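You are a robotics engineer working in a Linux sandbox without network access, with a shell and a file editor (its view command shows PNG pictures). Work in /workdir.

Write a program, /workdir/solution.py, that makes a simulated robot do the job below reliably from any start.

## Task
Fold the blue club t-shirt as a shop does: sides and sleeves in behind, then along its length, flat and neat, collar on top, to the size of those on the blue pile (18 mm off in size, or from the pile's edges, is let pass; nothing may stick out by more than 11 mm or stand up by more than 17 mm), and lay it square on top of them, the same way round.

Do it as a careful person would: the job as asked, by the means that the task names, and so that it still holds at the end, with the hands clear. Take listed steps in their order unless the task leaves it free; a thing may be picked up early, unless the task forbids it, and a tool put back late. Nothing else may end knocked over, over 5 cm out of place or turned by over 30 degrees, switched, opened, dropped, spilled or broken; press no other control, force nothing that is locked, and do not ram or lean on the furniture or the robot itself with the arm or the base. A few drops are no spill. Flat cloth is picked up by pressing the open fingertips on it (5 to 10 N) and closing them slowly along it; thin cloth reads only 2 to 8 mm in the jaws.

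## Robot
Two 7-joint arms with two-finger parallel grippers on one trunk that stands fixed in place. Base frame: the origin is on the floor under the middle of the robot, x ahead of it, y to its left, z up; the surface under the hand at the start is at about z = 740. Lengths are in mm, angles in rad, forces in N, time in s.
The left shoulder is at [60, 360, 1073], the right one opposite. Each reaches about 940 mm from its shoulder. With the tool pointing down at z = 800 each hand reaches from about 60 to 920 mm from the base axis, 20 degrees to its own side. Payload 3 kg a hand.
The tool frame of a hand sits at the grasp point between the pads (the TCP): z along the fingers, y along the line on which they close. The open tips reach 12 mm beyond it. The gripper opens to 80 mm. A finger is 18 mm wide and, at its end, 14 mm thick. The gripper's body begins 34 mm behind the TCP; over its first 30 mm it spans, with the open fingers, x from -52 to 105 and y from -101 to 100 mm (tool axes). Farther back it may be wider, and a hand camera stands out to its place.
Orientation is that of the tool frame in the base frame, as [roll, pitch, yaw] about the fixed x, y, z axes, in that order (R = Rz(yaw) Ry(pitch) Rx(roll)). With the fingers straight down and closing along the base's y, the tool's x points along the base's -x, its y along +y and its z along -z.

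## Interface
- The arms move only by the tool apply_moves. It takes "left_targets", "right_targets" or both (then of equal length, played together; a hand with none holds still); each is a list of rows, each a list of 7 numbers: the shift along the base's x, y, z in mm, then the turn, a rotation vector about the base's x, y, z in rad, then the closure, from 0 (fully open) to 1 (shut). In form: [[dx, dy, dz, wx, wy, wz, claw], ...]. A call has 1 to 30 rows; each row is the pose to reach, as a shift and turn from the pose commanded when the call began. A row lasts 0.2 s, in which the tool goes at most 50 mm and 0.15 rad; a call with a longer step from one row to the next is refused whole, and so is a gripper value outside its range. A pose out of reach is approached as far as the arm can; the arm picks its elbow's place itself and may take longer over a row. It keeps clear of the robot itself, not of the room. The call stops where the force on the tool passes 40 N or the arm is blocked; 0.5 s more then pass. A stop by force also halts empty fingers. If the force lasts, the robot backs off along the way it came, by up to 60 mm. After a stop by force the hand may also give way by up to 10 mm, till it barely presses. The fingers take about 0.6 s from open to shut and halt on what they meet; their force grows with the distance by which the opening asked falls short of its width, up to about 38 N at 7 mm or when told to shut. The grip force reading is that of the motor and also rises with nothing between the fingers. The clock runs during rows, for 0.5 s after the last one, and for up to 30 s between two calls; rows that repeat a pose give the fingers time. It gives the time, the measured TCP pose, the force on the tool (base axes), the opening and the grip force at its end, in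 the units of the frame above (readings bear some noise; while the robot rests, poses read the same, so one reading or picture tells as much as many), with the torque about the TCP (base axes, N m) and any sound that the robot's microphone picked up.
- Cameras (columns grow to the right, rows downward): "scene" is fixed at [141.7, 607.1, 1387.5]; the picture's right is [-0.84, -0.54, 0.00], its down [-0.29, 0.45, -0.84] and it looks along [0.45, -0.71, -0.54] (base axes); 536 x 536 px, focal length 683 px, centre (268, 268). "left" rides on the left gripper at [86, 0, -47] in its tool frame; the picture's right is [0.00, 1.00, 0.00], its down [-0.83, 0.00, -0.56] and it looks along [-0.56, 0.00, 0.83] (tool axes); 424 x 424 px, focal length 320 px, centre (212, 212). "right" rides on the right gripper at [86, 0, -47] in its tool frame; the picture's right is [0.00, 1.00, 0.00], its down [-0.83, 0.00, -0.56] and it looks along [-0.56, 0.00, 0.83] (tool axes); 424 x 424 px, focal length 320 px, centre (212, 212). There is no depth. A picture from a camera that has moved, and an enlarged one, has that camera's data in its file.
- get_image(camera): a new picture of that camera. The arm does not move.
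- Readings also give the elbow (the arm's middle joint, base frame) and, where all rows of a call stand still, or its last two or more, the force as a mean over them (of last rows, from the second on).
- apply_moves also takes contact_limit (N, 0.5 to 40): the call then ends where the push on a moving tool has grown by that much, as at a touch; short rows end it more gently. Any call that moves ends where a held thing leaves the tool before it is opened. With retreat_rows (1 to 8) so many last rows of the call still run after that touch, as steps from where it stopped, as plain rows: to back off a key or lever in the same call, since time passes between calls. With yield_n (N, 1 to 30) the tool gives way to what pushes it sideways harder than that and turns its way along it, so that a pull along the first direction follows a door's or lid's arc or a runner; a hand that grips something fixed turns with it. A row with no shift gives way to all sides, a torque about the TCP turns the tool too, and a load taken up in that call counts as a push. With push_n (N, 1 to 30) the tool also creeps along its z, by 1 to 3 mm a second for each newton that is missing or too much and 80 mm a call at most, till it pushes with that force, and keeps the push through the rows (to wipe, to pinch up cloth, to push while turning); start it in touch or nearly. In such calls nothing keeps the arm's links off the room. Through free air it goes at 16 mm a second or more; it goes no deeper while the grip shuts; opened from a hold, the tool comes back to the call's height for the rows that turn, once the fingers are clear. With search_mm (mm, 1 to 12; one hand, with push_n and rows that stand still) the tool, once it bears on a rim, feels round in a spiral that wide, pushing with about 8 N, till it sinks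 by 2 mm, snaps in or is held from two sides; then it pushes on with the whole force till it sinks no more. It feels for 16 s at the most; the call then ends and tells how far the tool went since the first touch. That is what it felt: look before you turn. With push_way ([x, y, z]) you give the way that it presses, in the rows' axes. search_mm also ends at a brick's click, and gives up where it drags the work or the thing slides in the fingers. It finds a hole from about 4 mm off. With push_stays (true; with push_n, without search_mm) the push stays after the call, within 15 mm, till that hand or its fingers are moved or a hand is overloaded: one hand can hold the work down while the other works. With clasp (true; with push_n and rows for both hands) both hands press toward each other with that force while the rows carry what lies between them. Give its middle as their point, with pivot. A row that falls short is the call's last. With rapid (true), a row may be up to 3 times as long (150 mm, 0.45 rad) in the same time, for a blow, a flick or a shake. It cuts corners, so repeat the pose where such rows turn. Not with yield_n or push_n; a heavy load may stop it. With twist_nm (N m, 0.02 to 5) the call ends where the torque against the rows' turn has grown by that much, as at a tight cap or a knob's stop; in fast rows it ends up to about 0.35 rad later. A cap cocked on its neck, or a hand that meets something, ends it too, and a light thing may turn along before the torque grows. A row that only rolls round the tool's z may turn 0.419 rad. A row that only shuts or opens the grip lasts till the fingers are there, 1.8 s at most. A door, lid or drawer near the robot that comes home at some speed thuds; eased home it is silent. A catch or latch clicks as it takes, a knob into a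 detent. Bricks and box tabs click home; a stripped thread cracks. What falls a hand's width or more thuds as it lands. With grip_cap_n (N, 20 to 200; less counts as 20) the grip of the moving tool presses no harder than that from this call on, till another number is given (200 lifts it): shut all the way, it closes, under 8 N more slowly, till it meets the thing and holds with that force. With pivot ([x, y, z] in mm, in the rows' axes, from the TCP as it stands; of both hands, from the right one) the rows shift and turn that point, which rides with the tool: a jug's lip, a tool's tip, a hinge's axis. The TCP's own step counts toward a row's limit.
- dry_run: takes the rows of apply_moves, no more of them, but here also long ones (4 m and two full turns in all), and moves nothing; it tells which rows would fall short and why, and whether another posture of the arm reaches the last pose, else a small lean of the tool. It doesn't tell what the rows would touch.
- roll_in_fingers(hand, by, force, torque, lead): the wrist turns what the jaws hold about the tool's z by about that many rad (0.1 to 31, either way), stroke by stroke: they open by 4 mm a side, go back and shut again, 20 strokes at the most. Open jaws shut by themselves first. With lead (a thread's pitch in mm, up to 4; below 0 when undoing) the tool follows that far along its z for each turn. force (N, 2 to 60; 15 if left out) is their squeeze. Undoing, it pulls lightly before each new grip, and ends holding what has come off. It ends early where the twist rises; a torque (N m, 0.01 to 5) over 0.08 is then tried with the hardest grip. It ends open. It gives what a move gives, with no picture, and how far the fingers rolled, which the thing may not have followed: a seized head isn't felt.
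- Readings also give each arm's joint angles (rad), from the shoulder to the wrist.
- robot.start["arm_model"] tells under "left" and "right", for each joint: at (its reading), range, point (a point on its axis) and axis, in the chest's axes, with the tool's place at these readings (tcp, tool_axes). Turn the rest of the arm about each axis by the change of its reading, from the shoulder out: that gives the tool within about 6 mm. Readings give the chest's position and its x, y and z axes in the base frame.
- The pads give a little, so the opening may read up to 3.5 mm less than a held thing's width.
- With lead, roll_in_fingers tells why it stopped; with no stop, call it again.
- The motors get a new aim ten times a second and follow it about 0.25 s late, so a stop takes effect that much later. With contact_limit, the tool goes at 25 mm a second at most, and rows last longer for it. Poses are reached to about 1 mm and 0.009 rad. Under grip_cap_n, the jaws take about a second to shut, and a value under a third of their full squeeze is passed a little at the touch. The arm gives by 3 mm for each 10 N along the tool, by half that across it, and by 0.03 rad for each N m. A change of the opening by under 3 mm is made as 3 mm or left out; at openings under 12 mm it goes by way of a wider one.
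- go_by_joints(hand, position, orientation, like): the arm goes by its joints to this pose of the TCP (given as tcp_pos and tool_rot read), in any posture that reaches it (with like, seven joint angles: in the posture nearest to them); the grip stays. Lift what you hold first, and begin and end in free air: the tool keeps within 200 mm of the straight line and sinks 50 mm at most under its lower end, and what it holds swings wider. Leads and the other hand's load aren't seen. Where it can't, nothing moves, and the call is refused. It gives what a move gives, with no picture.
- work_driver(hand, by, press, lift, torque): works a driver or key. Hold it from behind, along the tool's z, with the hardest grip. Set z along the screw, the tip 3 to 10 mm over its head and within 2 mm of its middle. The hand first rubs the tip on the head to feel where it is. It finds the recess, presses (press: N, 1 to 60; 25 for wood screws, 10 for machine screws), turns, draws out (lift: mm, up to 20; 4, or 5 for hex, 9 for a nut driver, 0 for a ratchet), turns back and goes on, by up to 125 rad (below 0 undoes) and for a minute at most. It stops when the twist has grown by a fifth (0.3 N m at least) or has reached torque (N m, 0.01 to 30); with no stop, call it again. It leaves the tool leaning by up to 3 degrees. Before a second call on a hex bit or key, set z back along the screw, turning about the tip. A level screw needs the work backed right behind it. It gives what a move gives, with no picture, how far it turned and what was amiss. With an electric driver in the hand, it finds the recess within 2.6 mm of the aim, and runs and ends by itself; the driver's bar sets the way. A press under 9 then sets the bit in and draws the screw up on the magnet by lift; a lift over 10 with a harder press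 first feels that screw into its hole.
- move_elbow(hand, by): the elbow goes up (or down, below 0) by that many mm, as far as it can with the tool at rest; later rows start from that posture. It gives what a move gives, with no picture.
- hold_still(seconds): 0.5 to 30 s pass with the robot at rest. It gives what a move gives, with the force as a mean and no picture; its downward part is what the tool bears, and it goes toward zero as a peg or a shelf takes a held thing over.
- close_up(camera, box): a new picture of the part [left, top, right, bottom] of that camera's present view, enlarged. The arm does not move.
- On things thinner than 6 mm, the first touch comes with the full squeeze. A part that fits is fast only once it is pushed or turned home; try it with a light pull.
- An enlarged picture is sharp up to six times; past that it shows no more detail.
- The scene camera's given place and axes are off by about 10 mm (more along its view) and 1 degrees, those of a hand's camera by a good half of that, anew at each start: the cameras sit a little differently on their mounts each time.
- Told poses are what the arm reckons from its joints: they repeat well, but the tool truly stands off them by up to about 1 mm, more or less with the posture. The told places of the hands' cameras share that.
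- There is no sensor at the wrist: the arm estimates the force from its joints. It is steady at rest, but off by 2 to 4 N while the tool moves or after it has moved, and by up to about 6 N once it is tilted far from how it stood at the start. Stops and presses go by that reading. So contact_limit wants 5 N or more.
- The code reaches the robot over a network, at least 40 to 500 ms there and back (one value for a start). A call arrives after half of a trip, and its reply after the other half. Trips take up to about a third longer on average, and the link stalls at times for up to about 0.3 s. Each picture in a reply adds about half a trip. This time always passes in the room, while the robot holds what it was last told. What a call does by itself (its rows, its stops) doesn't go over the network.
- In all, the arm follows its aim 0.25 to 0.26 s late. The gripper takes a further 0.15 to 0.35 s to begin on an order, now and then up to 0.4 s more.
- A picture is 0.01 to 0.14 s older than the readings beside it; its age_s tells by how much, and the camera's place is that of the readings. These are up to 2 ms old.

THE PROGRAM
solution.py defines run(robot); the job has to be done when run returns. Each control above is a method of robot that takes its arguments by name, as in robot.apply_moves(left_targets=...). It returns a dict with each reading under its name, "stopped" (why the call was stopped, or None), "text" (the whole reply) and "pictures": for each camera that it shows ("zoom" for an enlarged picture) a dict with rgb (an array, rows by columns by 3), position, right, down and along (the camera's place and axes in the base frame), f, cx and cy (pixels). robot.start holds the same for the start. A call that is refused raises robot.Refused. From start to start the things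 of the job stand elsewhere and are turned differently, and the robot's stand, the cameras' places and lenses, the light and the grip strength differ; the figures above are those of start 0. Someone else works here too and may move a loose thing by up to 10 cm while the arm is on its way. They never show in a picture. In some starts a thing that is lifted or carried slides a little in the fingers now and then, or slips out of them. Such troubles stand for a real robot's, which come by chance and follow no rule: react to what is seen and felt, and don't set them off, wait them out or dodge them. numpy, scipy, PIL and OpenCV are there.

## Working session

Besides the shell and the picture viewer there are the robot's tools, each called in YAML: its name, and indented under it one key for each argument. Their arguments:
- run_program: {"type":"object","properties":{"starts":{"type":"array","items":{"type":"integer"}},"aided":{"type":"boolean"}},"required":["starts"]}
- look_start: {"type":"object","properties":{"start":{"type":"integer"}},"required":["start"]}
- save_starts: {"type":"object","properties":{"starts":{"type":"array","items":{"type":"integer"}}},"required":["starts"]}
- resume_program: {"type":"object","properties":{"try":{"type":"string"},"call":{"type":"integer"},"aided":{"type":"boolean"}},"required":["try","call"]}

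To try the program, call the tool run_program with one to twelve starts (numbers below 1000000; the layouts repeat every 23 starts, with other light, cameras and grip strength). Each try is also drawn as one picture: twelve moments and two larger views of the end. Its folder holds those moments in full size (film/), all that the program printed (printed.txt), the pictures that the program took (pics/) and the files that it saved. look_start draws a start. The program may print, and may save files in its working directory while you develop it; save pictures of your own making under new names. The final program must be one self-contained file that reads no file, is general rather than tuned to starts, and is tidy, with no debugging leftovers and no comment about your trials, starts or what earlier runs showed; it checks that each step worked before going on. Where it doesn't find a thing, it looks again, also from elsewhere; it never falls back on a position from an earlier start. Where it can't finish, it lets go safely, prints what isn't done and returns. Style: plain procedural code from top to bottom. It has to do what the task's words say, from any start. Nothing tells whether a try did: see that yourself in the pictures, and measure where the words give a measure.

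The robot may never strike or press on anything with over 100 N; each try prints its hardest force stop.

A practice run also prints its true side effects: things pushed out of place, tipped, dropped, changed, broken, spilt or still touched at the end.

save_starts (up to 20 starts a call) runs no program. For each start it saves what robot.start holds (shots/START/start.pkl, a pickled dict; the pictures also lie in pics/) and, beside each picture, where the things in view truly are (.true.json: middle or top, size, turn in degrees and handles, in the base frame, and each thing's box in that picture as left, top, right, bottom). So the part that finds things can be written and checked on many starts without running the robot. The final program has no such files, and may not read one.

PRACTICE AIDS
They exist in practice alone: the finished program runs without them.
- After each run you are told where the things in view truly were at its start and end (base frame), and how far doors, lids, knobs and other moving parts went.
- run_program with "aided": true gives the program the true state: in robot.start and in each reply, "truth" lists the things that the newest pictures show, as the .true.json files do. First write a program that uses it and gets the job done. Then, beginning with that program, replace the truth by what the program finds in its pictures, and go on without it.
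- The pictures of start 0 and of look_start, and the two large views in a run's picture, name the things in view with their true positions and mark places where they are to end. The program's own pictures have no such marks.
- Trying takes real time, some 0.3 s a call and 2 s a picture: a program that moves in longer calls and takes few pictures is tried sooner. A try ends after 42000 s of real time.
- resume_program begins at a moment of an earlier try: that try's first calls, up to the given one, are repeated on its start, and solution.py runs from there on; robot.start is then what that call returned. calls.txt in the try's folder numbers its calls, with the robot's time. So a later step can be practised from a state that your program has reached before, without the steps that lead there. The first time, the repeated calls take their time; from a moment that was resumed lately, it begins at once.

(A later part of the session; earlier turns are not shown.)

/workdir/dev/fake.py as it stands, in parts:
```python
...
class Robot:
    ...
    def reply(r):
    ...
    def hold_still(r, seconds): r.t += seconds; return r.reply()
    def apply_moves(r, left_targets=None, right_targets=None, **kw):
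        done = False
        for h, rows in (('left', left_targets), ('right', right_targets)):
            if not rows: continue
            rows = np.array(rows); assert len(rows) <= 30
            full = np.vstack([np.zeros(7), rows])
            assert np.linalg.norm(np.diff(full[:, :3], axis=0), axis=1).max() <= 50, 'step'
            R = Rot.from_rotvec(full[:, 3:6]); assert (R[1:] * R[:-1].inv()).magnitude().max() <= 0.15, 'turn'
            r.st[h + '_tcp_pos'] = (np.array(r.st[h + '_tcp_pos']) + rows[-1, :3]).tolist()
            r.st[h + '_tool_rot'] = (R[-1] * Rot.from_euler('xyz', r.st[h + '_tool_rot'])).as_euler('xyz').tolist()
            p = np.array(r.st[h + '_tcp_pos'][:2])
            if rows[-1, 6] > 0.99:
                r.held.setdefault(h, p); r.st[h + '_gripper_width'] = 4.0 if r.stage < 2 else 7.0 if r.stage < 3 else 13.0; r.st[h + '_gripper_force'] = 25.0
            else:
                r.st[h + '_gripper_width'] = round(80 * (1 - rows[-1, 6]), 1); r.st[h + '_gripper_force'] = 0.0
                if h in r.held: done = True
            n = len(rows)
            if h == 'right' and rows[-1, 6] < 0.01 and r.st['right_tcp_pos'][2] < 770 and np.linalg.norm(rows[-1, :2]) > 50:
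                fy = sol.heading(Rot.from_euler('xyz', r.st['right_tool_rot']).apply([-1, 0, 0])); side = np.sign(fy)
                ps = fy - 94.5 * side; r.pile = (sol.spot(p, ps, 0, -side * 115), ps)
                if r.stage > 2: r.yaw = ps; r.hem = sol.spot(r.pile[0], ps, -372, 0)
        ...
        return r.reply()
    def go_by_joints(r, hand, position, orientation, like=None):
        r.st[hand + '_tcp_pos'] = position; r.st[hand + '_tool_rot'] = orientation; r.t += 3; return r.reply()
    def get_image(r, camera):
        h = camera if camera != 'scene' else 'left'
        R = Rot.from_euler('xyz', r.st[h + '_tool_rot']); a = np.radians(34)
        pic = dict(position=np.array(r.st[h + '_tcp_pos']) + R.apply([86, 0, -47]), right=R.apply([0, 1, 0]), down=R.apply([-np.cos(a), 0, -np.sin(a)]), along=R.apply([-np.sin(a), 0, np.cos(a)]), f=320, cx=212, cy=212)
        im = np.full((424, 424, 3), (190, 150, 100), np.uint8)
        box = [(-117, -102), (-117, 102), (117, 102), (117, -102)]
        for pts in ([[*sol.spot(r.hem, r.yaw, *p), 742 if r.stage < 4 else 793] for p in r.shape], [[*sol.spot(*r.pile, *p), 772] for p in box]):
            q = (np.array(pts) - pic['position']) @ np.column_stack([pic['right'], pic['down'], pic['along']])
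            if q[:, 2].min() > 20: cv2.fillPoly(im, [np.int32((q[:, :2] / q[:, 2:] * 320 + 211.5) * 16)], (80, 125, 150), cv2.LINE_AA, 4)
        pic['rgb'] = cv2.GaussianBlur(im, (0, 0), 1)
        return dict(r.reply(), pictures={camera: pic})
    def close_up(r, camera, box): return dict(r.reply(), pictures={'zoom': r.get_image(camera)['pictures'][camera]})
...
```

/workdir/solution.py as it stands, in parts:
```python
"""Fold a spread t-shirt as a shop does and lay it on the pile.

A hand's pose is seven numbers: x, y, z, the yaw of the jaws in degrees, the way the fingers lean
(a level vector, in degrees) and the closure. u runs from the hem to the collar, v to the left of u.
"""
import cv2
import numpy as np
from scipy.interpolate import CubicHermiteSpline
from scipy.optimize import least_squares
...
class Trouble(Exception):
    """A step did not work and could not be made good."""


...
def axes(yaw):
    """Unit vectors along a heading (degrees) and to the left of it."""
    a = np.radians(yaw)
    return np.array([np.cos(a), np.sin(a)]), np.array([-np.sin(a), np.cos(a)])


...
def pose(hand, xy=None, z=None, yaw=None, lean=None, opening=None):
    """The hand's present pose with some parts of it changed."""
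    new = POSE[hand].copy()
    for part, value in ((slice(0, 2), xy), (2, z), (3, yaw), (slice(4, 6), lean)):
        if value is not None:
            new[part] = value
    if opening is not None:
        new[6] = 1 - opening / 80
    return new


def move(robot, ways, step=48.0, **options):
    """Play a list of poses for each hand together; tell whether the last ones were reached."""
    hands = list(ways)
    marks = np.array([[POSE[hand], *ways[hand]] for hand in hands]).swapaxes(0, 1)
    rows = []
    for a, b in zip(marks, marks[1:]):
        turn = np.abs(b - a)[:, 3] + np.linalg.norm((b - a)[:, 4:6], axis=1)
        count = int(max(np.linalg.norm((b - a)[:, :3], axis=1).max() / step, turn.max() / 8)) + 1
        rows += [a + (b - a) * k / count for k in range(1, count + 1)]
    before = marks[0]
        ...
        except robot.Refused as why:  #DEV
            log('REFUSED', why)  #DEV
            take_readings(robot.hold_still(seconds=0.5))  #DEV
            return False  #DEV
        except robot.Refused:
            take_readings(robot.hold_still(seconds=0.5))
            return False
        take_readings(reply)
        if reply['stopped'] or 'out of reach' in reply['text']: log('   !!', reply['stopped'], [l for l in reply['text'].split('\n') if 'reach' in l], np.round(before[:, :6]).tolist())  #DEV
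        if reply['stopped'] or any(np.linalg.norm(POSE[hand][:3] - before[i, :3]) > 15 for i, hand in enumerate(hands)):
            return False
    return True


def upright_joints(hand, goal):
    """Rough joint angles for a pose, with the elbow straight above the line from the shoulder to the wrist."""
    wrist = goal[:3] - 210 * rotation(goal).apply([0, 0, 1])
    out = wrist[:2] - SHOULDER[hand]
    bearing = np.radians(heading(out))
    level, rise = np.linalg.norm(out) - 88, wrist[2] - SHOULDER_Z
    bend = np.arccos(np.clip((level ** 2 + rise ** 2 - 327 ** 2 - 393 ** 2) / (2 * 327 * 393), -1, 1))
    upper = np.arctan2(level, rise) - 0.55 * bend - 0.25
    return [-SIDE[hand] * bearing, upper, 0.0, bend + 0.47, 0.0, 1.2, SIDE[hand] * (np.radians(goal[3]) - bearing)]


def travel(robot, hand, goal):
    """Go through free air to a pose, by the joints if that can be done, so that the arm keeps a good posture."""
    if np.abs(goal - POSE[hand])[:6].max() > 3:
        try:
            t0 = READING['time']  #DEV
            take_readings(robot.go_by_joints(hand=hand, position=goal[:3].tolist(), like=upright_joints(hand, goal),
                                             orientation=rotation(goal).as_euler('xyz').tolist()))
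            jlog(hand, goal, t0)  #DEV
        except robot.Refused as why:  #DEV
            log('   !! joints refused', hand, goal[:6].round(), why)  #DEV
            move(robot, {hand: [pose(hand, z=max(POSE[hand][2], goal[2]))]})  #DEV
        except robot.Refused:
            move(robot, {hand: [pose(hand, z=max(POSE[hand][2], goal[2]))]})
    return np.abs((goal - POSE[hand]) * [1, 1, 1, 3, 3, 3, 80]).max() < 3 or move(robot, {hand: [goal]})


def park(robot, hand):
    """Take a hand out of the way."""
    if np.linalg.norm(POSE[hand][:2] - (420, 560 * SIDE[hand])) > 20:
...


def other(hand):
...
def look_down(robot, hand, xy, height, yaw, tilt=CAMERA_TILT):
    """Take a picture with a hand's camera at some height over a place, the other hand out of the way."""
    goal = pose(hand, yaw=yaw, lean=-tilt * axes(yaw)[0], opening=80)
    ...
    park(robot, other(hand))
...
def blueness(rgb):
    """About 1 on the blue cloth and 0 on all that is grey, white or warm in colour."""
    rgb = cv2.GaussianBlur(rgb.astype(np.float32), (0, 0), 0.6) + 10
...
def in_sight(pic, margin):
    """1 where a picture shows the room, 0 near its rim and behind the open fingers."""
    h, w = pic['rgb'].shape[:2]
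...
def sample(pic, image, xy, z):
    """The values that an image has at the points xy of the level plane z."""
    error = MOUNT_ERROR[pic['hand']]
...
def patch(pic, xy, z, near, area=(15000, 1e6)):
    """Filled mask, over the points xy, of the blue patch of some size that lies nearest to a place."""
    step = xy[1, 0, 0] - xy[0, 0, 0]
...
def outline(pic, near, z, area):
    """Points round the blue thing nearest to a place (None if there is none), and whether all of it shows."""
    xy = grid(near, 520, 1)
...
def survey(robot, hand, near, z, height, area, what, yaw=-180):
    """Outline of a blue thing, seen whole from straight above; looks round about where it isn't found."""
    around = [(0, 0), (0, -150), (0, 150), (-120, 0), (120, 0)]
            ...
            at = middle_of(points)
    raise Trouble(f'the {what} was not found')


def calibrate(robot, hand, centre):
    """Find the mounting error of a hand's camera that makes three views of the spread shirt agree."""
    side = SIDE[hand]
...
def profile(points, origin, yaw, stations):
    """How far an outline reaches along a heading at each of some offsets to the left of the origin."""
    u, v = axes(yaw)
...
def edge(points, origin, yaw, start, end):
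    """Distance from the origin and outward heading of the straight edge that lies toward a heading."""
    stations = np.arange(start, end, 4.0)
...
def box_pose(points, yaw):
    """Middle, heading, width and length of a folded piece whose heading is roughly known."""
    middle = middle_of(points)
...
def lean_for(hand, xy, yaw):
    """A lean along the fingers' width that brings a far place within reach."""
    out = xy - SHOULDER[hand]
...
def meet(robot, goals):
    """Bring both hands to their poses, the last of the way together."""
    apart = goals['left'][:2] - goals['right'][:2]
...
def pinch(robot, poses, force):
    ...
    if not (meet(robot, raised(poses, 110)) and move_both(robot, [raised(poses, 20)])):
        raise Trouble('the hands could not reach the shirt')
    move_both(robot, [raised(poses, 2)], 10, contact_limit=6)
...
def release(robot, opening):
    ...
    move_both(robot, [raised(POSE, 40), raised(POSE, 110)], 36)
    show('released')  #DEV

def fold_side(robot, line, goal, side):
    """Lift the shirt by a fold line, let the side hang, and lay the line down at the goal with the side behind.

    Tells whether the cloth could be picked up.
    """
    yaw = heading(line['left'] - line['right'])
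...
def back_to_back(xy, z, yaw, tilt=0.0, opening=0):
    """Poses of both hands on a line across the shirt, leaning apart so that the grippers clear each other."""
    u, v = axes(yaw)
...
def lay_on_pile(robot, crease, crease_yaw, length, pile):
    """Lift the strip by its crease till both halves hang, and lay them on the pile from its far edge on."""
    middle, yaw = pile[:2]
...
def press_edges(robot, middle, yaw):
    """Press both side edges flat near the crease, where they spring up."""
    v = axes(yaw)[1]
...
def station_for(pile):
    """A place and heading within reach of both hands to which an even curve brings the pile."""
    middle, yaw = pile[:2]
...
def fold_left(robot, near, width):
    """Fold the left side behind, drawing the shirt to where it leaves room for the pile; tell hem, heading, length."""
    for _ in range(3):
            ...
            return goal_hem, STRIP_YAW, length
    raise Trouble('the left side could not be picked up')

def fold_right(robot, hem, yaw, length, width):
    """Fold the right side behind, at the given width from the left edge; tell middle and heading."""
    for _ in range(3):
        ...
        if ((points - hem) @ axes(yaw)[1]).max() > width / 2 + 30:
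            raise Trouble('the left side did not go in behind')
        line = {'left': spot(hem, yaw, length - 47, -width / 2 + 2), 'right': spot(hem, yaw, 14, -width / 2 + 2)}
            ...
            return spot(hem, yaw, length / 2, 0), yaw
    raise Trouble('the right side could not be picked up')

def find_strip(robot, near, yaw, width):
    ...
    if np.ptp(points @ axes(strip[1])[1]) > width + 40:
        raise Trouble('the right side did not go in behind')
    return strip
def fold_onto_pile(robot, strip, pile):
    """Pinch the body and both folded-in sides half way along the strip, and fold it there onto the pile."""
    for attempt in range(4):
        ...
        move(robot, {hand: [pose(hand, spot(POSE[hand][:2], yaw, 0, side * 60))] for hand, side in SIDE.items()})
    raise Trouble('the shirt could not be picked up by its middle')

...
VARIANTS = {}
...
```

```bash
cd /workdir/dev; cp main.py main_c7.py; cat > main.py <<'E'
"""Fold a spread t-shirt as a shop does and lay it on the pile.

Both hands fold the two sides in behind. The right hand slides the pile to where both hands reach it, they fold
the shirt along its length onto it, and the right hand slides the pile back to its place.

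A hand's pose is seven numbers: x, y, z, the yaw of the jaws in degrees, the way the fingers lean
(a level vector, in degrees) and the closure. On a shirt, u runs from the hem to the collar and v to the left of u.
"""
import cv2
import numpy as np
from scipy.interpolate import CubicHermiteSpline
from scipy.optimize import least_squares
from scipy.spatial import cKDTree
from scipy.spatial.transform import Rotation as Rot

# The robot
SIDE = {'left': 1, 'right': -1}
SHOULDER = {'left': np.array([60.0, 360.0]), 'right': np.array([60.0, -360.0])}
SHOULDER_Z = 1073.0
REACH = 825.0                   # level distance from a shoulder up to which a hand holds the shirt up
DOWN = Rot.from_matrix(np.diag([-1.0, 1.0, -1.0]))
CAMERA_AT = np.array([86.0, 0.0, -47.0])
CAMERA_TILT = 34.0

# The work place
TABLE = 740.0
PILE_TOP = TABLE + 41
TOUCH = TABLE + 15              # height of the TCP when the tips press on one layer of cloth
LOOK_AHEAD = (540.0, 30.0)      # where the search for the shirt begins
LOOK_RIGHT = (620.0, -450.0)    # and that for the pile
STRIP_Y, STRIP_YAW = 140.0, 7.0  # where the shirt is to lie once its sides are in
STATION_Y = -130.0              # where the pile takes the shirt

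# The shirts
SHIRT_AREA = (75000, 300000)
FOLDED_AREA = (25000, 90000)
TAPER = 4.5                     # degrees by which a side of a folded shirt flares toward the collar
SPRING = 10.0                   # a fold comes out this much wider than the lines that are pinched
ONE_LAYER, TWO_LAYERS = 1.5, 4.9  # least openings of the jaws on so much cloth
CREASE_AHEAD = 4.0              # the crease lies this far from the middle toward the collar
CREASE_OPENING = 54.0
SPINE_INSET = 14.5              # the pinched crease is set down this far inside the pile's edge

POSE = {}
READING = {}
LAST_SURVEY = {}
MOUNT_ERROR = {'left': np.zeros(6), 'right': np.zeros(6)}


class Trouble(Exception):
    """A step did not work and could not be made good."""


# ---------------------------------------------------------------- geometry

def axes(yaw):
    """Unit vectors along a heading (degrees) and to the left of it."""
    a = np.radians(yaw)
    return np.array([np.cos(a), np.sin(a)]), np.array([-np.sin(a), np.cos(a)])


def heading(direction):
    return float(np.degrees(np.arctan2(direction[1], direction[0])))


def spot(origin, yaw, along, across):
    u, v = axes(yaw)
    return origin + along * u + across * v


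def leaning(lean):
    return Rot.from_rotvec(np.radians([lean[1], -lean[0], 0.0]))


def rotation(hand_pose):
    return leaning(hand_pose[4:6]) * Rot.from_euler('z', hand_pose[3], degrees=True) * DOWN


# ---------------------------------------------------------------- moving

def take_readings(reply):
    READING.update(reply)
    for hand, side in SIDE.items():
        turn = Rot.from_euler('xyz', reply[hand + '_tool_rot'])
        fingers = turn.apply([0, 0, 1])
        lean = fingers[:2] * np.degrees(np.arccos(np.clip(-fingers[2], -1, 1))) / max(np.hypot(*fingers[:2]), 1e-9)
        yaw = heading((leaning(lean).inv() * turn).apply([-1, 0, 0]))
        yaw = (yaw + 65 * side + 180) % 360 - 180 - 65 * side
        closure = POSE[hand][6] if hand in POSE else 1 - reply[hand + '_gripper_width'] / 80
        POSE[hand] = np.array([*reply[hand + '_tcp_pos'], yaw, *lean, closure])


def pose(hand, xy=None, z=None, yaw=None, lean=None, opening=None):
    """The hand's present pose with some parts of it changed."""
    new = POSE[hand].copy()
    for part, value in ((slice(0, 2), xy), (2, z), (3, yaw), (slice(4, 6), lean)):
        if value is not None:
            new[part] = value
    if opening is not None:
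        new[6] = 1 - opening / 80
    return new


def raised(poses, height):
    return {hand: goal + [0, 0, height, 0, 0, 0, 0] for hand, goal in poses.items()}


def move(robot, ways, step=48.0, **options):
    """Play a list of poses for each hand together; tell whether the last ones were reached."""
    hands = list(ways)
    marks = np.array([[POSE[hand], *ways[hand]] for hand in hands]).swapaxes(0, 1)
    rows = []
    for a, b in zip(marks, marks[1:]):
        turn = np.abs(b - a)[:, 3] + np.linalg.norm((b - a)[:, 4:6], axis=1)
        count = int(max(np.linalg.norm((b - a)[:, :3], axis=1).max() / step, turn.max() / 8)) + 1
        rows += [a + (b - a) * k / count for k in range(1, count + 1)]
    before = marks[0]
    for first in range(0, len(rows), 30):
        part = rows[first:first + 30]
        targets = {hand + '_targets': [[*(row[i, :3] - before[i, :3]).tolist(),
                                        *(rotation(row[i]) * rotation(before[i]).inv()).as_rotvec().tolist(),
                                        float(np.clip(row[i, 6], 0, 1))] for row in part]
                   for i, hand in enumerate(hands)}
        before = part[-1]
        for i, hand in enumerate(hands):
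            POSE[hand][6] = before[i, 6]
        try:
            take_readings(robot.apply_moves(**targets, **options))
        except robot.Refused:
            log('   !! REFUSED')  #DEV
            take_readings(robot.hold_still(seconds=0.5))
            return False
        if READING['stopped'] or 'out of reach' in READING['text']: log('   !!', READING['stopped'], [l for l in READING['text'].split('\n') if 'reach' in l], np.round(before[:, :6]).tolist())  #DEV
        missed = max(np.linalg.norm(POSE[hand][:3] - before[i, :3]) for i, hand in enumerate(hands))
        if READING['stopped'] or missed > 15:
            return False
    return True


def move_both(robot, poses, step=48.0, **options):
    return move(robot, {hand: [both[hand] for both in poses] for hand in SIDE}, step, **options)


def upright_joints(hand, goal):
    """Rough joint angles for a pose, with the elbow straight above the line from the shoulder to the wrist."""
    wrist = goal[:3] - 210 * rotation(goal).apply([0, 0, 1])
    out = wrist[:2] - SHOULDER[hand]
    bearing = np.radians(heading(out))
    level, rise = np.linalg.norm(out) - 88, wrist[2] - SHOULDER_Z
    bend = np.arccos(np.clip((level ** 2 + rise ** 2 - 327 ** 2 - 393 ** 2) / (2 * 327 * 393), -1, 1))
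    upper = np.arctan2(level, rise) - 0.55 * bend - 0.25
    return [-SIDE[hand] * bearing, upper, 0.0, bend + 0.47, 0.0, 1.2, SIDE[hand] * (np.radians(goal[3]) - bearing)]


def travel(robot, hand, goal):
    """Go through free air to a pose, by the joints if that can be done, so that the arm keeps a good posture."""
    if np.abs(goal - POSE[hand])[:6].max() > 3:
        try:
            take_readings(robot.go_by_joints(hand=hand, position=goal[:3].tolist(), like=upright_joints(hand, goal),
                                             orientation=rotation(goal).as_euler('xyz').tolist()))
            if READING['stopped']: log('   !! joints', hand, READING['stopped'])  #DEV
        except robot.Refused:
            log('   !! joints refused', hand, goal[:6].round())  #DEV
            move(robot, {hand: [pose(hand, z=max(POSE[hand][2], goal[2]))]})
    return np.abs((goal - POSE[hand]) * [1, 1, 1, 3, 3, 3, 80]).max() < 3 or move(robot, {hand: [goal]})


def meet(robot, goals):
    """Bring both hands to their poses, the last of the way together."""
    apart = goals['left'][:2] - goals['right'][:2]
    apart *= max(0.0, 140 / np.linalg.norm(apart) - 0.5)
    if any(np.linalg.norm(POSE[hand][:3] - goals[hand][:3]) > 120 for hand in SIDE):
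        for hand in sorted(SIDE, key=lambda h: SIDE[h] * POSE[h][1]):
            travel(robot, hand, goals[hand] + np.r_[SIDE[hand] * apart, np.zeros(5)])
    return move_both(robot, [goals])


def park(robot, hand):
    """Take a hand out of the way."""
    place = (420, 560 * SIDE[hand])
    if np.linalg.norm(POSE[hand][:2] - place) > 20:
        travel(robot, hand, pose(hand, place, TABLE + 320, np.clip(POSE[hand][3], -90, 90), (0, 0), 80))


# ---------------------------------------------------------------- seeing

def blueness(rgb):
    """About 1 on the blue cloth and 0 on all that is grey, white or warm in colour."""
    rgb = cv2.GaussianBlur(rgb.astype(np.float32), (0, 0), 0.6) + 10
    tint = np.log(rgb[..., 2] / rgb[..., 0])
    blue = tint[tint > 0.25]
    level = np.median(blue) if blue.size > 500 else 0.55
    return np.clip(1 + (tint - level) / 0.7, 0, 1).astype(np.float32)


def picture(robot, hand):
    pic = dict(robot.get_image(camera=hand)['pictures'][hand], hand=hand)
    pic['blue'] = blueness(pic['rgb'])
    return pic


def look_down(robot, hand, xy, height, yaw, tilt=CAMERA_TILT):
    """Take a picture with a hand's camera at some height over a place, the other hand out of the way."""
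    goal = pose(hand, yaw=yaw, lean=-tilt * axes(yaw)[0], opening=80)
    goal[:3] = [*xy, TABLE + height] - rotation(goal).apply(CAMERA_AT)
    park(robot, 'left' if hand == 'right' else 'right')
    travel(robot, hand, goal)
    return picture(robot, hand)


def in_sight(pic, margin):
    """1 where a picture shows the room, 0 near its rim and behind the open fingers."""
    h, w = pic['rgb'].shape[:2]
    seen = np.zeros((h, w), np.float32)
    seen[1:-1, 1:-1] = 1
    seen[int(0.73 * h):, :int(0.24 * w)] = 0
    seen[int(0.73 * h):, int(0.76 * w):] = 0
    return cv2.erode(seen, np.ones((2 * margin + 1,) * 2))


def grid(centre, half, step):
    steps = np.arange(-half, half + step, step)
    return np.dstack(np.meshgrid(centre[0] + steps, centre[1] + steps, indexing='ij'))


def sample(pic, image, xy, z):
    """The values that an image has at the points xy of the level plane z."""
    error = MOUNT_ERROR[pic['hand']]
    told = np.column_stack([pic['right'], pic['down'], pic['along']])
    place, frame = pic['position'] + told @ error[3:], told @ Rot.from_rotvec(error[:3]).as_matrix()
    p = (np.dstack([xy, np.full(xy.shape[:2], z)]) - place) @ frame
    px = (p[..., :2] / np.maximum(p[..., 2:], 1.0) * pic['f'] + [pic['cx'] - 0.5, pic['cy'] - 0.5]).astype(np.float32)
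    return cv2.remap(image, px[..., 0], px[..., 1], cv2.INTER_LINEAR)


def patch(pic, xy, z, near, area):
    """Filled mask, over the points xy, of the blue patch of some size that lies nearest to a place."""
    step = xy[1, 0, 0] - xy[0, 0, 0]
    mask = (sample(pic, pic['blue'], xy, z) > 0.5).astype(np.uint8)
    found = [c for c in cv2.findContours(mask, cv2.RETR_EXTERNAL, cv2.CHAIN_APPROX_NONE)[0]
             if area[0] < cv2.contourArea(c) * step ** 2 < area[1]]
    mask[:] = 0
    if found:
        at = tuple(map(float, (near - xy[0, 0])[::-1] / step))
        cv2.drawContours(mask, [max(found, key=lambda c: cv2.pointPolygonTest(c, at, True))], -1, 1, -1)
    return mask


def outline(pic, near, z, area):
    """Points round the blue thing nearest to a place (None if there is none), and whether all of it shows."""
    xy = grid(near, 520, 1)
    mask = patch(pic, xy, z, near, area)
    if not mask.any():
        return None, False
    blur = int(round(1.5 * (pic['position'][2] - z) / pic['f']))
    mask = cv2.dilate(mask, cv2.getStructuringElement(cv2.MORPH_ELLIPSE, (2 * blur + 1,) * 2))
    rim = mask > cv2.erode(mask, np.ones((3, 3)))
    return xy[rim], bool(sample(pic, in_sight(pic, 1), xy, z)[rim].min() > 0.5)


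def middle_of(points):
    return (points.min(0) + points.max(0)) / 2


def survey(robot, hand, near, z, height, area, what):
    """Outline of a blue thing, seen whole from straight above; looks round about where it isn't found."""
    yaw = -180 if hand == 'left' else -90
    around = [(0, 0), (0, -150), (0, 150), (-120, 0), (120, 0)]
    at = np.array(near, float)
    for _ in range(8):
        pic = look_down(robot, hand, spot(at, yaw, 0.1 * height, 0), height, yaw)
        points, whole = outline(pic, at, z, area)
        keep(pic, what)  #DEV
        if points is None:
            around = around[1:] + around[:1]
            at = np.array(near, float) + around[0]
        elif whole and np.linalg.norm(middle_of(points) - at) < 0.15 * height:
            LAST_SURVEY.update(points=points, z=z)
            return points
        else:
            height += 0 if whole else 20
            at = middle_of(points)
    raise Trouble(f'the {what} was not found')


def still_there(robot, hand):
    """Whether the thing surveyed last has stayed in its place, by the stretch of its edge that a hand now sees."""
    pic, points, z = picture(robot, hand), LAST_SURVEY['points'], LAST_SURVEY['z']
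    sight = in_sight(pic, 8)
    sight[int(0.7 * len(sight)):] = 0
    expected = points[sample(pic, sight, points[None], z)[0] > 0.5]
    seen = outline(pic, middle_of(points), z, (2000, np.inf))[0]
    keep(pic, 'near'); log('   near', hand, len(expected), seen is not None and len(expected) and np.percentile(cKDTree(seen).query(expected)[0], [50, 75, 90, 100]))  #DEV
    return len(expected) < 50 or (seen is not None and np.percentile(cKDTree(seen).query(expected)[0], 75) < 25)


def calibrate(robot, hand, centre):
    """Find the mounting error of a hand's camera that makes three views of the spread shirt agree."""
    side = SIDE[hand]
    y = side * max(side * centre[1], 30)
    xy = grid(centre, 330, 3)
    scale = np.array([0.01] * 3 + [6.0] * 3)
    trust = np.array([1.5, 1.5, 8.0, 1.5, 1.5, 1.0])

    def misfit(x):
        MOUNT_ERROR[hand] = x * scale
        views = [sample(p, image, xy, TABLE + 2) for p, image in zip(pics, images)]
        pairs = [(views[i] - views[j])[seen[i] & seen[j]] for i in range(3) for j in range(i)]
        return np.concatenate(pairs + [trust * x])

    def slopes(x):
        return np.column_stack([(misfit(x + d) - misfit(x - d)) / 0.2 for d in 0.1 * np.eye(6)])

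    for _ in range(2):
        pics = [look_down(robot, hand, (430, y + 60 * side), 520, 0, 28),
                look_down(robot, hand, (centre[0], y + 120 * side), 390, -90 * side, 25),
                look_down(robot, hand, (centre[0] - 60, y), 580, -180 * side)]
        images = [cv2.GaussianBlur(p['blue'], (0, 0), 2.8 * p['f'] / (p['position'][2] - TABLE)) for p in pics]
        shirt = cv2.dilate(patch(pics[-1], xy, TABLE, centre, (15000, np.inf)), np.ones((13, 13))) > 0
        seen = [shirt & (sample(p, in_sight(p, 10), xy, TABLE) > 0.99) for p in pics]
        fit = least_squares(misfit, np.zeros(6), slopes, max_nfev=15).x
        log('calibrate', hand, np.round(fit, 2))  #DEV
        plausible = np.abs(fit).max() < 5.5
        MOUNT_ERROR[hand] = fit * scale * plausible
        if plausible:
            return


def profile(points, origin, yaw, stations):
    """How far an outline reaches along a heading at each of some offsets to the left of the origin."""
    u, v = axes(yaw)
    along, across = (points - origin) @ u, (points - origin) @ v
    return np.array([along[np.abs(across - s) < 1.5].max(initial=-1e3) for s in stations])


def edge(points, origin, yaw, start, end):
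    """Distance from the origin and outward heading of the straight edge that lies toward a heading."""
    stations = np.arange(start, end, 4.0)
    reach = profile(points, origin, yaw, stations)
    i, j = np.triu_indices(len(stations), len(stations) // 3)
    slope = np.median((reach[j] - reach[i]) / (stations[j] - stations[i]))
    return np.median(reach - slope * stations), yaw - np.degrees(np.arctan(slope))


def spread_pose(points):
    """Middle of the hem, heading and length of the spread shirt."""
    hem = points.mean(0)
    stations = np.arange(-300, 300, 10.0)
    yaw = min(np.arange(-90, 90, 2.0), key=lambda a: np.minimum(
        np.abs(profile(points, hem, a + 90, stations) - profile(points, hem, a - 90, -stations)), 40).sum())
    for _ in range(2):
        hem = spot(hem, yaw, -edge(points, hem, yaw + 180, -140, 140)[0], 0)
        left, left_yaw = edge(points, hem, yaw + 90, -240, -20)
        right, right_yaw = edge(points, hem, yaw - 90, 20, 240)
        hem = spot(hem, yaw, 0, (left - right) / 2)
        yaw = (left_yaw + right_yaw) / 2
    return hem, yaw, ((points - hem) @ axes(yaw)[0]).max()


def box_pose(points, yaw):
    """Middle, heading, width and length of a folded piece whose heading is roughly known."""
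    middle = middle_of(points)
    for _ in range(3):
        along = (points - middle) @ axes(yaw)[0]
        middle = spot(middle, yaw, (along.max() + along.min()) / 2, 0)
        span = 0.35 * np.ptp(along)
        left, left_yaw = edge(points, middle, yaw + 90, -span, span)
        right, right_yaw = edge(points, middle, yaw - 90, -span, span)
        middle = spot(middle, yaw, 0, (left - right) / 2)
        yaw = (left_yaw + right_yaw) / 2
    return middle, yaw, left + right, np.ptp(along)


# ---------------------------------------------------------------- holding cloth

def thinnest_grip():
    return min(READING[hand + '_gripper_width'] for hand in SIDE)


def release(robot, opening):
    """Open both hands where they are and lift them off the cloth."""
    move(robot, {hand: [pose(hand, opening=opening), pose(hand, z=POSE[hand][2] + 3, opening=opening)]
                 for hand in SIDE})
    move_both(robot, [raised(POSE, 40), raised(POSE, 110)], 36)
    show('released')  #DEV


def pick_up(robot, poses, force, least):
    """Pinch the cloth with both hands and lift it a little; tell whether both hold at least so much of it."""
    if not meet(robot, raised(poses, 110)):
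        raise Trouble('the hands could not reach the shirt')
    if not (all([still_there(robot, hand) for hand in SIDE]) and move_both(robot, [raised(poses, 20)])):
        log('!! moved?')  #DEV
        move_both(robot, [raised(poses, 110)])
        return False
    move_both(robot, [raised(poses, 2)], 10, contact_limit=6)
    move(robot, {hand: [pose(hand)] * 3 + [pose(hand, opening=0)] for hand in SIDE}, push_n=force, push_way=[0, 0, -1])
    show('pinched')  #DEV
    if thinnest_grip() > least:
        if move_both(robot, [{hand: pose(hand, z=TOUCH + 24) for hand in SIDE}], 30) and thinnest_grip() > ONE_LAYER:
            return True
        move_both(robot, [{hand: pose(hand, z=TOUCH + 6) for hand in SIDE}], 20)
    release(robot, 80 * (1 - poses['left'][6]))
    return False


# ---------------------------------------------------------------- folding the sides

def lean_for(hand, xy, yaw):
    """A lean along the fingers' width that brings a far place within reach."""
    out = xy - SHOULDER[hand]
    way = axes(yaw)[0]
    return way * np.sign(way @ out) * np.clip(0.35 * (np.linalg.norm(out) - 775), 0, 18)


def fold_side(robot, line, goal, side):
    """Lift the shirt by a fold line, let the side hang, and lay the line down at the goal with the side behind.

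    Tells whether the cloth could be picked up.
    """
    yaw = heading(line['left'] - line['right'])
    u, v = axes(yaw)
    out = side * v
    inward = np.clip(215 - min((goal[hand] - line[hand]) @ out for hand in SIDE), 20, 175)
    turn = heading(goal['left'] - goal['right']) - yaw
    yaws = {'left': yaw - 180, 'right': yaw}
    grips = {hand: pose(hand, xy, TOUCH, yaws[hand], lean_for(hand, xy, yaws[hand]), 30) for hand, xy in line.items()}
    if not pick_up(robot, grips, 7, ONE_LAYER):
        return False
    up, down = {}, {}
    for hand, xy in line.items():
        taut = 2 * SIDE[hand] * u
        top, end, end_yaw = xy + taut - inward * out, goal[hand] + taut, yaws[hand] + turn
        up[hand] = [pose(hand, xy + taut - 0.1 * inward * out, TOUCH + 32), pose(hand, top, TOUCH + 190)]
        down[hand] = [pose(hand, top + 165 * out, TOUCH + 14),
                      pose(hand, end, TOUCH + 6, end_yaw, lean_for(hand, end, end_yaw))]
    move(robot, up, 30)
    show('top')  #DEV
    move(robot, down, 25)
    show('laid')  #DEV
    release(robot, 22)
    return True


def fold_left(robot, near, width):
    """Fold the left side behind, drawing the shirt to where it leaves room for the pile; tell hem, heading, length."""
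    for _ in range(4):
        hem, yaw, length = spread_pose(survey(robot, 'left', near, TABLE + 2, 600, SHIRT_AREA, 'shirt'))
        log('spread', hem, yaw, length)  #DEV
        marks = {'left': (length - 47, width / 2 - 2), 'right': (14, width / 2)}
        line = {hand: spot(hem, yaw, *mark) for hand, mark in marks.items()}
        for y in np.arange(STRIP_Y, STRIP_Y + 400, 5):
            goal_hem = np.array([np.clip(hem[0], 280, 310), y])
            goal = {hand: spot(goal_hem, STRIP_YAW, *mark) for hand, mark in marks.items()}
            if all(d[1] > max(40, 1.2 * abs(d[0])) for d in (goal[hand] - line[hand] for hand in SIDE)):
                break
        if fold_side(robot, line, goal, 1):
            return goal_hem, STRIP_YAW, length
    raise Trouble('the left side could not be picked up')


def fold_right(robot, hem, yaw, length, width):
    """Fold the right side behind, at the given width from the left edge; tell middle and heading."""
    for _ in range(4):
        points = survey(robot, 'left', spot(hem, yaw, length / 2, -80), TABLE + 6, 560, SHIRT_AREA, 'shirt')
        yaw = edge(points, hem, yaw + 90, -length + 60, -10)[1] - 90
        hem = spot(hem, yaw, -edge(points, hem, yaw + 180, -90, 90)[0], 0)
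        hem = spot(hem, yaw, 0, edge(points, hem, yaw + 90, -length + 60, -10)[0] - width / 2)
        log('half', hem, yaw, *edge(points, hem, yaw - 90, 20, 240), profile(points, hem, yaw + 90, -np.arange(10, 460, 40)).round())  #DEV
        if ((points - hem) @ axes(yaw)[1]).max() > width / 2 + 30:
            raise Trouble('the left side did not go in behind')
        line = {'left': spot(hem, yaw, length - 47, 2 - width / 2), 'right': spot(hem, yaw, 14, 2 - width / 2)}
        if fold_side(robot, line, {hand: spot(xy, yaw, 0, -3) for hand, xy in line.items()}, -1):
            return spot(hem, yaw, length / 2, 0), yaw
    raise Trouble('the right side could not be picked up')


def find_strip(robot, near, yaw, width):
    """Middle, heading, width and length of the shirt with both its sides folded in."""
    points = survey(robot, 'left', near, TABLE + 8, 540, SHIRT_AREA, 'shirt')
    strip = box_pose(points, yaw)
    report('strip', points, *strip)  #DEV
    if np.ptp(points @ axes(strip[1])[1]) > width + 45:
        raise Trouble('the right side did not go in behind')
    return strip


# ---------------------------------------------------------------- moving the pile

def find_pile(robot, near, yaw, top=PILE_TOP - 9):
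    """Middle, heading, width and length of the pile."""
    pile = box_pose(survey(robot, 'right', near, top, 450, FOLDED_AREA, 'pile'), yaw)
    show('pile'); log('pile', *pile, piles())  #DEV
    return pile


def runway(yaw):
    """The direction in which the pile slides to the left: square to its left side, by which it is pushed back."""
    return axes(yaw + TAPER)[1]


def shove(robot, pile, goal, goal_yaw):
    """Steer the pile sideways along a smooth curve, the open fingers of the right hand low against a side of it.

    From the left the hand leans back, to keep clear of a shirt on top. From the right it leans a little forward and
    pushes the first bit higher up, to keep clear of what stands beside the pile.
    """
    middle, yaw, wide, _ = pile
    span = np.linalg.norm(goal - middle)
    side = -np.sign((goal - middle) @ runway(yaw))
    lean, tips, clear, first, low = (28, 7, 30, 16, 16) if side > 0 else (-7, 14, 11, 26, 17)
    curve = CubicHermiteSpline([0, span], [middle, goal], [-side * runway(a) for a in (yaw, goal_yaw)])
    off_middle = -side * np.clip(210 * (goal_yaw - yaw) / span, -25, 25)

    def at(gone, gap, height):
        facing = heading(-side * curve(gone, 1)) - 90 - TAPER
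        jaws = facing + side * (90 + TAPER)
        xy = spot(curve(gone), facing, off_middle, side * (wide / 2 + tips + gap))
        return pose('right', xy, TABLE + height, jaws, -lean * axes(jaws)[0], 80)

    park(robot, 'left')
    if not (travel(robot, 'right', at(0, clear, 160)) and still_there(robot, 'right')):
        log('!! moved?')  #DEV
        return
    if move(robot, {'right': [at(0, clear, 70)]}):
        move(robot, {'right': [at(0, clear, first + 10)]}, 10, contact_limit=10)
        if POSE['right'][2] < TABLE + first + 13:
            move(robot, {'right': [at(0, clear, first)]}, 2.6, contact_limit=10)
    show('down')  #DEV
    if POSE['right'][2] < TABLE + first + 3:
        nudge = min(26, span)
        way = [at(0, 0, first), at(nudge, 0, first)]
        if first > low:
            way += [at(nudge, 5, first), at(nudge, 5, low)]
        way += [at(gone, 0, low) for gone in np.linspace(nudge, span, int(span / 20) + 2)]
        move(robot, {'right': way}, 30, contact_limit=25)
        show('shoved'); log('   wanted', goal, goal_yaw)  #DEV
        move(robot, {'right': [pose('right', spot(POSE['right'][:2], POSE['right'][3], clear - 4, 0))]}, 30)
    move(robot, {'right': [pose('right', z=TABLE + 160)]}, 36)


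def slide_pile(robot, pile, goal, goal_yaw, top):
    """Bring the pile, whose outline is at the height top, to a goal and tell where it then lies."""
    for _ in range(5):
        short = (goal - pile[0]) @ runway(pile[1])
        if abs(short) < 12:
            break
        aim = (goal, goal_yaw) if abs(short) > 120 else (pile[0] + short * runway(pile[1]), pile[1])
        shove(robot, pile, *aim)
        under_hand = spot(POSE['right'][:2], POSE['right'][3], -pile[2] / 2 - 30, 0)
        pile = (*find_pile(robot, under_hand, pile[1], top)[:2], *pile[2:])
    return pile


def left_reach(middle, yaw):
    """How far the left hand has to reach out to hang the shirt over the far edge of a pile."""
    return np.linalg.norm(spot(middle, yaw, 150, 43) - SHOULDER['left'])


def station_for(pile):
    """A place and heading within reach of both hands to which an even curve brings the pile."""
    middle, yaw = pile[:2]
    for turn in range(0, 40, 2):
        way = runway(yaw + turn / 2)
        station = middle + way * (STATION_Y - middle[1]) / way[1]
        if left_reach(station, yaw + turn) < REACH:
            break
    return station, yaw + turn


# ---------------------------------------------------------------- folding onto the pile

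def back_to_back(xy, z, yaw, tilt=0.0, opening=0, apart=86):
    """Poses of both hands on a line across the shirt, leaning apart so that the grippers clear each other."""
    u, v = axes(yaw)
    return {hand: pose(hand, xy + side * apart / 2 * v, z, yaw - 90 * side, tilt * u - side * 17 * v, opening)
            for hand, side in SIDE.items()}


def part_hands(robot, yaw):
    move_both(robot, [{hand: pose(hand, spot(POSE[hand][:2], yaw, 0, side * 60)) for hand, side in SIDE.items()}])


def lay_on_pile(robot, crease, crease_yaw, length, pile):
    """Lift the strip by its crease till both halves hang, and lay them on the pile from its far edge on."""
    middle, yaw, _, long = pile
    top, drop, slide, tilt = PILE_TOP + TOUCH - TABLE, length / 2 - 18, 20, 20
    spine = spot(middle, yaw, SPINE_INSET - long / 2, 0)
    touch = spot(spine, yaw, drop + slide + 10, 0)
    move_both(robot, [back_to_back(crease, TOUCH + 35, crease_yaw),
                      back_to_back(crease, TOUCH + 0.75 * drop, crease_yaw),
                      back_to_back(crease, top + drop + 35, crease_yaw, tilt / 2),
                      back_to_back(touch, top + drop + 35, yaw, tilt)], 30)
    take_readings(robot.hold_still(seconds=1.0))
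    show('hang'); side_view(robot, 'hang')  #DEV
    way = [back_to_back(touch, top + drop + 15, yaw, tilt)]
    for angle in (10, 30, 50, 70):
        xy = spot(touch, yaw, -drop * np.sin(np.radians(angle)) - slide * angle / 90, 0)
        way.append(back_to_back(xy, top + 0.95 * drop * np.cos(np.radians(angle)) + 8, yaw, tilt * (1 - angle / 70)))
    end = back_to_back(spine, top + 16, yaw)
    if not move_both(robot, way + [end], 25):
        move_both(robot, [end], 25)
    show('laid')  #DEV
    release(robot, 30)
    part_hands(robot, yaw)


def fold_onto_pile(robot, strip, pile):
    """Pinch the body and both folded-in sides half way along the strip, and fold it there onto the pile."""
    for attempt in range(4):
        middle, yaw, _, length = strip = find_strip(robot, *strip[:3])
        crease = spot(middle, yaw, CREASE_AHEAD, 0)
        grips = back_to_back(crease, TOUCH, yaw, opening=CREASE_OPENING + 3 * attempt, apart=84)
        if pick_up(robot, grips, 9, TWO_LAYERS if attempt < 3 else ONE_LAYER):
            lay_on_pile(robot, crease, yaw, length, pile)
            return
        part_hands(robot, yaw)
    raise Trouble('the shirt could not be picked up by its middle')


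def press_edges(robot, pile):
    """Press both side edges flat near the crease, where they spring up."""
    middle, yaw, wide, long = pile
    presses = [{hand: pose(hand, spot(middle, yaw, inset - long / 2, side * (wide / 2 - 21)), PILE_TOP + 24,
                           yaw - 90 * side, -side * 8 * axes(yaw)[1], 20) for hand, side in SIDE.items()}
               for inset in (16, 56, 96)]
    if meet(robot, raised(presses[0], 115)):
        move_both(robot, [raised(press, height) for press in presses for height in (45, 12, 0, 0, 45)], 30)
    move_both(robot, [raised(POSE, 70)])
    show('pressed')  #DEV


def overhang(robot, pile):
    """How far the shirt on top reaches beyond the edges that the bare pile had."""
    middle, yaw, wide, long = pile
    points = survey(robot, 'right', middle, PILE_TOP + 12, 400, FOLDED_AREA, 'pile')
    report('placed', points, *box_pose(points, yaw))  #DEV
    along, across = ((points - middle) @ np.column_stack(axes(yaw))).T
    log('   edges', along.min() + long / 2, along.max() - long / 2, (across - np.tan(np.radians(TAPER)) * along).max() - wide / 2, (-across - np.tan(np.radians(TAPER)) * along).max() - wide / 2, piles())  #DEV
    stereo(robot, 'right', middle, yaw, 41, 'splaced')  #DEV
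    return max(np.abs(along).max() - long / 2, (np.abs(across) - np.tan(np.radians(TAPER)) * along).max() - wide / 2)


# ---------------------------------------------------------------- the job

def do_job(robot):
    shirt = middle_of(survey(robot, 'left', LOOK_AHEAD, TABLE + 2, 600, SHIRT_AREA, 'shirt'))
    calibrate(robot, 'right', shirt)
    home = find_pile(robot, LOOK_RIGHT, 0)
    calibrate(robot, 'left', shirt)
    width = home[2] - SPRING

    hem, yaw, length = fold_left(robot, shirt, width)
    middle, yaw = fold_right(robot, hem, yaw, length, width)
    strip = find_strip(robot, middle, yaw, width)

    home = find_pile(robot, *home[:2])
    pile = slide_pile(robot, home, *station_for(home), PILE_TOP - 9)
    try:
        if left_reach(*pile[:2]) > REACH + 25:
            raise Trouble('the pile could not be brought within reach of both hands')
        fold_onto_pile(robot, strip, pile)
        press_edges(robot, pile)
        beyond = overhang(robot, pile)
        if beyond > 25:
            print(f'Not done: the shirt lies about {beyond:.0f} mm beyond an edge of the pile.')
    except Trouble as why:
        print(f'Not done: {why}.')
        pile = find_pile(robot, *pile[:2])
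    pile = slide_pile(robot, pile, *home[:2], PILE_TOP + 12)
    if np.linalg.norm(pile[0] - home[0]) > 30:
        raise Trouble('the pile is not back in its place')


def run(robot):
    take_readings(robot.start)
    dev_start(robot)  #DEV
    try:
        do_job(robot)
    except Trouble as why:
        print(f'Not done: {why}.')
    for hand in SIDE:
        park(robot, hand)
E
cat > hooks.py <<'E'


import pickle, time
TRUTH = {}
DEV = {'n': 0, 't0': time.time()}


def log(*a):
    with open('log.txt', 'a') as f, np.printoptions(precision=1, suppress=True, linewidth=200):
        print(*[round(x, 1) if isinstance(x, float) else x for x in a], file=f)


def keep(pic, name):
    DEV['n'] += 1
    d = {k: v for k, v in pic.items() if k != 'blue'}
    d['err'] = MOUNT_ERROR.get(pic.get('hand'), np.zeros(6)).copy()
    pickle.dump(d, open(f"{DEV['n']:02d}_{name}.pkl", 'wb'))


def side_view(robot, name):
    keep(robot.get_image(camera='scene')['pictures']['scene'], name + 'S')


def show(tag):
    for t in READING.get('truth') or []:
        TRUTH[t['name'], round(t['centre'][2] / 10) if 'folded' in t['name'] else 0] = t
    t = TRUTH.get(('blue club t-shirt', 0), {})
    hands = ' '.join(f"{h[0].upper()}{np.round(POSE[h][:4]).astype(int).tolist()} w{READING[h + '_gripper_width']}/{READING[h + '_gripper_force']} Fz{READING[h + '_force'][2]}" for h in SIDE if POSE[h][2] < 1000)
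    log(f"[{tag}] t={READING['time']} real={time.time() - DEV['t0']:.0f}", hands, *(['top', t.get('top_z'), 'c', [int(x) for x in t.get('centre', [])], 'neck', [int(x) for x in t.get('neck', [])], [[int(x) for x in c] for c in t.get('own_corners', [])]] if t else []))


def report(tag, points, middle, yaw, wide, long):
    show(tag)
    st = np.linspace(-long / 2 + 8, long / 2 - 35, 9)
    log('  ', tag, middle, yaw, wide, long, 'L', profile(points, middle, yaw + 90, -st).round(), 'R', profile(points, middle, yaw - 90, st).round())


def dev_start(robot):
    k = int(round(10 * robot.start['right_tcp_pos'][0] + 10 * robot.start['left_tcp_pos'][1])) % len(VARIANTS)
    globals().update(VARIANTS[k])
    log(VARIANTS[k])
    show('start')


def stereo(robot, hand, c, yaw, lift, name):
    for du, dv in ((0, 0), (0, 45), (45, 10), (0, -35), (-45, -10)):
        keep(look_down(robot, hand, spot(spot(c, yaw, du, dv), -90, 30, 0), lift + 330, -90), name)


def piles():
    return [([int(x) for x in t['centre']], t['yaw'] + 90) for k, t in sorted(TRUTH.items(), reverse=True) if 'folded' in t['name']]
E
cat > mk.py <<'E'
import sys, py_compile
main = open('/workdir/dev/main.py').read()
if sys.argv[1] == 'final':
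    text = ''.join(l for l in main.splitlines(True) if '#DEV' not in l)
else:
    text = main + open('/workdir/dev/hooks.py').read() + '\n' + open(sys.argv[1]).read()
open('/workdir/solution.py', 'w').write(text)
py_compile.compile('/workdir/solution.py', doraise=True)
E
echo "VARIANTS = [dict()]" > c8.py; python mk.py c8.py; cat fake.py | head -80
```

```text
# offline smoke test: ideal robot, synthetic top views
import sys, os, importlib.util, pickle, numpy as np, cv2
from scipy.spatial.transform import Rotation as Rot
os.makedirs('/tmp/fake', exist_ok=True); os.chdir('/tmp/fake'); os.system('rm -f /tmp/fake/*')
spec = importlib.util.spec_from_file_location('sol', '/workdir/solution.py'); sol = importlib.util.module_from_spec(spec); spec.loader.exec_module(sol)
s = int(sys.argv[1])
class Robot:
    class Refused(Exception): pass
    def __init__(r):
        r.start = pickle.load(open(f'/workdir/shots/{s}/start.pkl', 'rb')); r.st = dict(r.start); r.stage = 0; r.held = {}; r.t = 0
        r.hem, r.yaw = np.array([300., 20.]), 4.0
        r.pile = (np.array([620., -450.]), 12.0)
        half = [(0, 182), (290, 182), (300, 222), (385, 274), (468, 107), (480, 75), (497, 60), (484, 0)]
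        r.shape = half + [(a, -b) for a, b in half[::-1]]
    def reply(r):
        r.st.update(stopped=None, text='', time=round(r.t, 1)); return dict(r.st)
    def hold_still(r, seconds): r.t += seconds; return r.reply()
    def apply_moves(r, left_targets=None, right_targets=None, **kw):
        done = False
        for h, rows in (('left', left_targets), ('right', right_targets)):
            if not rows: continue
            rows = np.array(rows); assert len(rows) <= 30
            full = np.vstack([np.zeros(7), rows])
            assert np.linalg.norm(np.diff(full[:, :3], axis=0), axis=1).max() <= 50, 'step'
            R = Rot.from_rotvec(full[:, 3:6]); assert (R[1:] * R[:-1].inv()).magnitude().max() <= 0.15, 'turn'
            r.st[h + '_tcp_pos'] = (np.array(r.st[h + '_tcp_pos']) + rows[-1, :3]).tolist()
            r.st[h + '_tool_rot'] = (R[-1] * Rot.from_euler('xyz', r.st[h + '_tool_rot'])).as_euler('xyz').tolist()
            p = np.array(r.st[h + '_tcp_pos'][:2])
            if rows[-1, 6] > 0.99:
                r.held.setdefault(h, p); r.st[h + '_gripper_width'] = 4.0 if r.stage < 2 else 7.0 if r.stage < 3 else 13.0; r.st[h + '_gripper_force'] = 25.0
            else:
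                r.st[h + '_gripper_width'] = round(80 * (1 - rows[-1, 6]), 1); r.st[h + '_gripper_force'] = 0.0
                if h in r.held: done = True
            n = len(rows)
            if h == 'right' and rows[-1, 6] < 0.01 and r.st['right_tcp_pos'][2] < 770 and np.linalg.norm(rows[-1, :2]) > 50:
                fy = sol.heading(Rot.from_euler('xyz', r.st['right_tool_rot']).apply([-1, 0, 0])); side = np.sign(fy)
                ps = fy - 94.5 * side; r.pile = (sol.spot(p, ps, 0, -side * 115), ps)
                if r.stage > 2: r.yaw = ps; r.hem = sol.spot(r.pile[0], ps, -372, 0)
        r.t += 0.2 * n + 0.7
        if done:
            L, Rr = (np.array(r.st[h + '_tcp_pos'][:2]) for h in ('left', 'right'))
            if r.stage == 0:
                r.yaw = sol.heading(L - Rr); r.hem = sol.spot(Rr, r.yaw, -14, -102); r.shape = [(a, min(b, 104)) for a, b in r.shape]
            if r.stage == 1: r.shape = [(a, max(b, -104)) for a, b in r.shape]
            if r.stage == 2 and len(r.held) == 1: r.stage = 3; r.shape = [(max(a, 250), b) for a, b in r.shape]
            if r.stage == 2:
                cut = ((r.held['left'] + r.held['right']) / 2 - r.hem) @ sol.axes(r.yaw)[0]
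                r.shape = [(max(a, cut), b) for a, b in r.shape]; r.hem = sol.spot((L + Rr) / 2, r.yaw, -cut - 18, 0)
            if r.stage == 3: r.yaw = r.pile[1]; r.hem = sol.spot(r.pile[0], r.yaw, -372, 0)
            r.stage += 1; r.held = {}
        return r.reply()
    def go_by_joints(r, hand, position, orientation, like=None):
        r.st[hand + '_tcp_pos'] = position; r.st[hand + '_tool_rot'] = orientation; r.t += 3; return r.reply()
    def get_image(r, camera):
        h = camera if camera != 'scene' else 'left'
        R = Rot.from_euler('xyz', r.st[h + '_tool_rot']); a = np.radians(34)
        pic = dict(position=np.array(r.st[h + '_tcp_pos']) + R.apply([86, 0, -47]), right=R.apply([0, 1, 0]), down=R.apply([-np.cos(a), 0, -np.sin(a)]), along=R.apply([-np.sin(a), 0, np.cos(a)]), f=320, cx=212, cy=212)
        im = np.full((424, 424, 3), (190, 150, 100), np.uint8)
        box = [(-117, -102), (-117, 102), (117, 102), (117, -102)]
        for pts in ([[*sol.spot(r.hem, r.yaw, *p), 742 if r.stage < 4 else 793] for p in r.shape], [[*sol.spot(*r.pile, *p), 772] for p in box]):
            q = (np.array(pts) - pic['position']) @ np.column_stack([pic['right'], pic['down'], pic['along']])
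            if q[:, 2].min() > 20: cv2.fillPoly(im, [np.int32((q[:, :2] / q[:, 2:] * 320 + 211.5) * 16)], (80, 125, 150), cv2.LINE_AA, 4)
        pic['rgb'] = cv2.GaussianBlur(im, (0, 0), 1)
        return dict(r.reply(), pictures={camera: pic})
    def close_up(r, camera, box): return dict(r.reply(), pictures={'zoom': r.get_image(camera)['pictures'][camera]})
sol.run(Robot())
os.system('cut -c1-230 log.txt')
```

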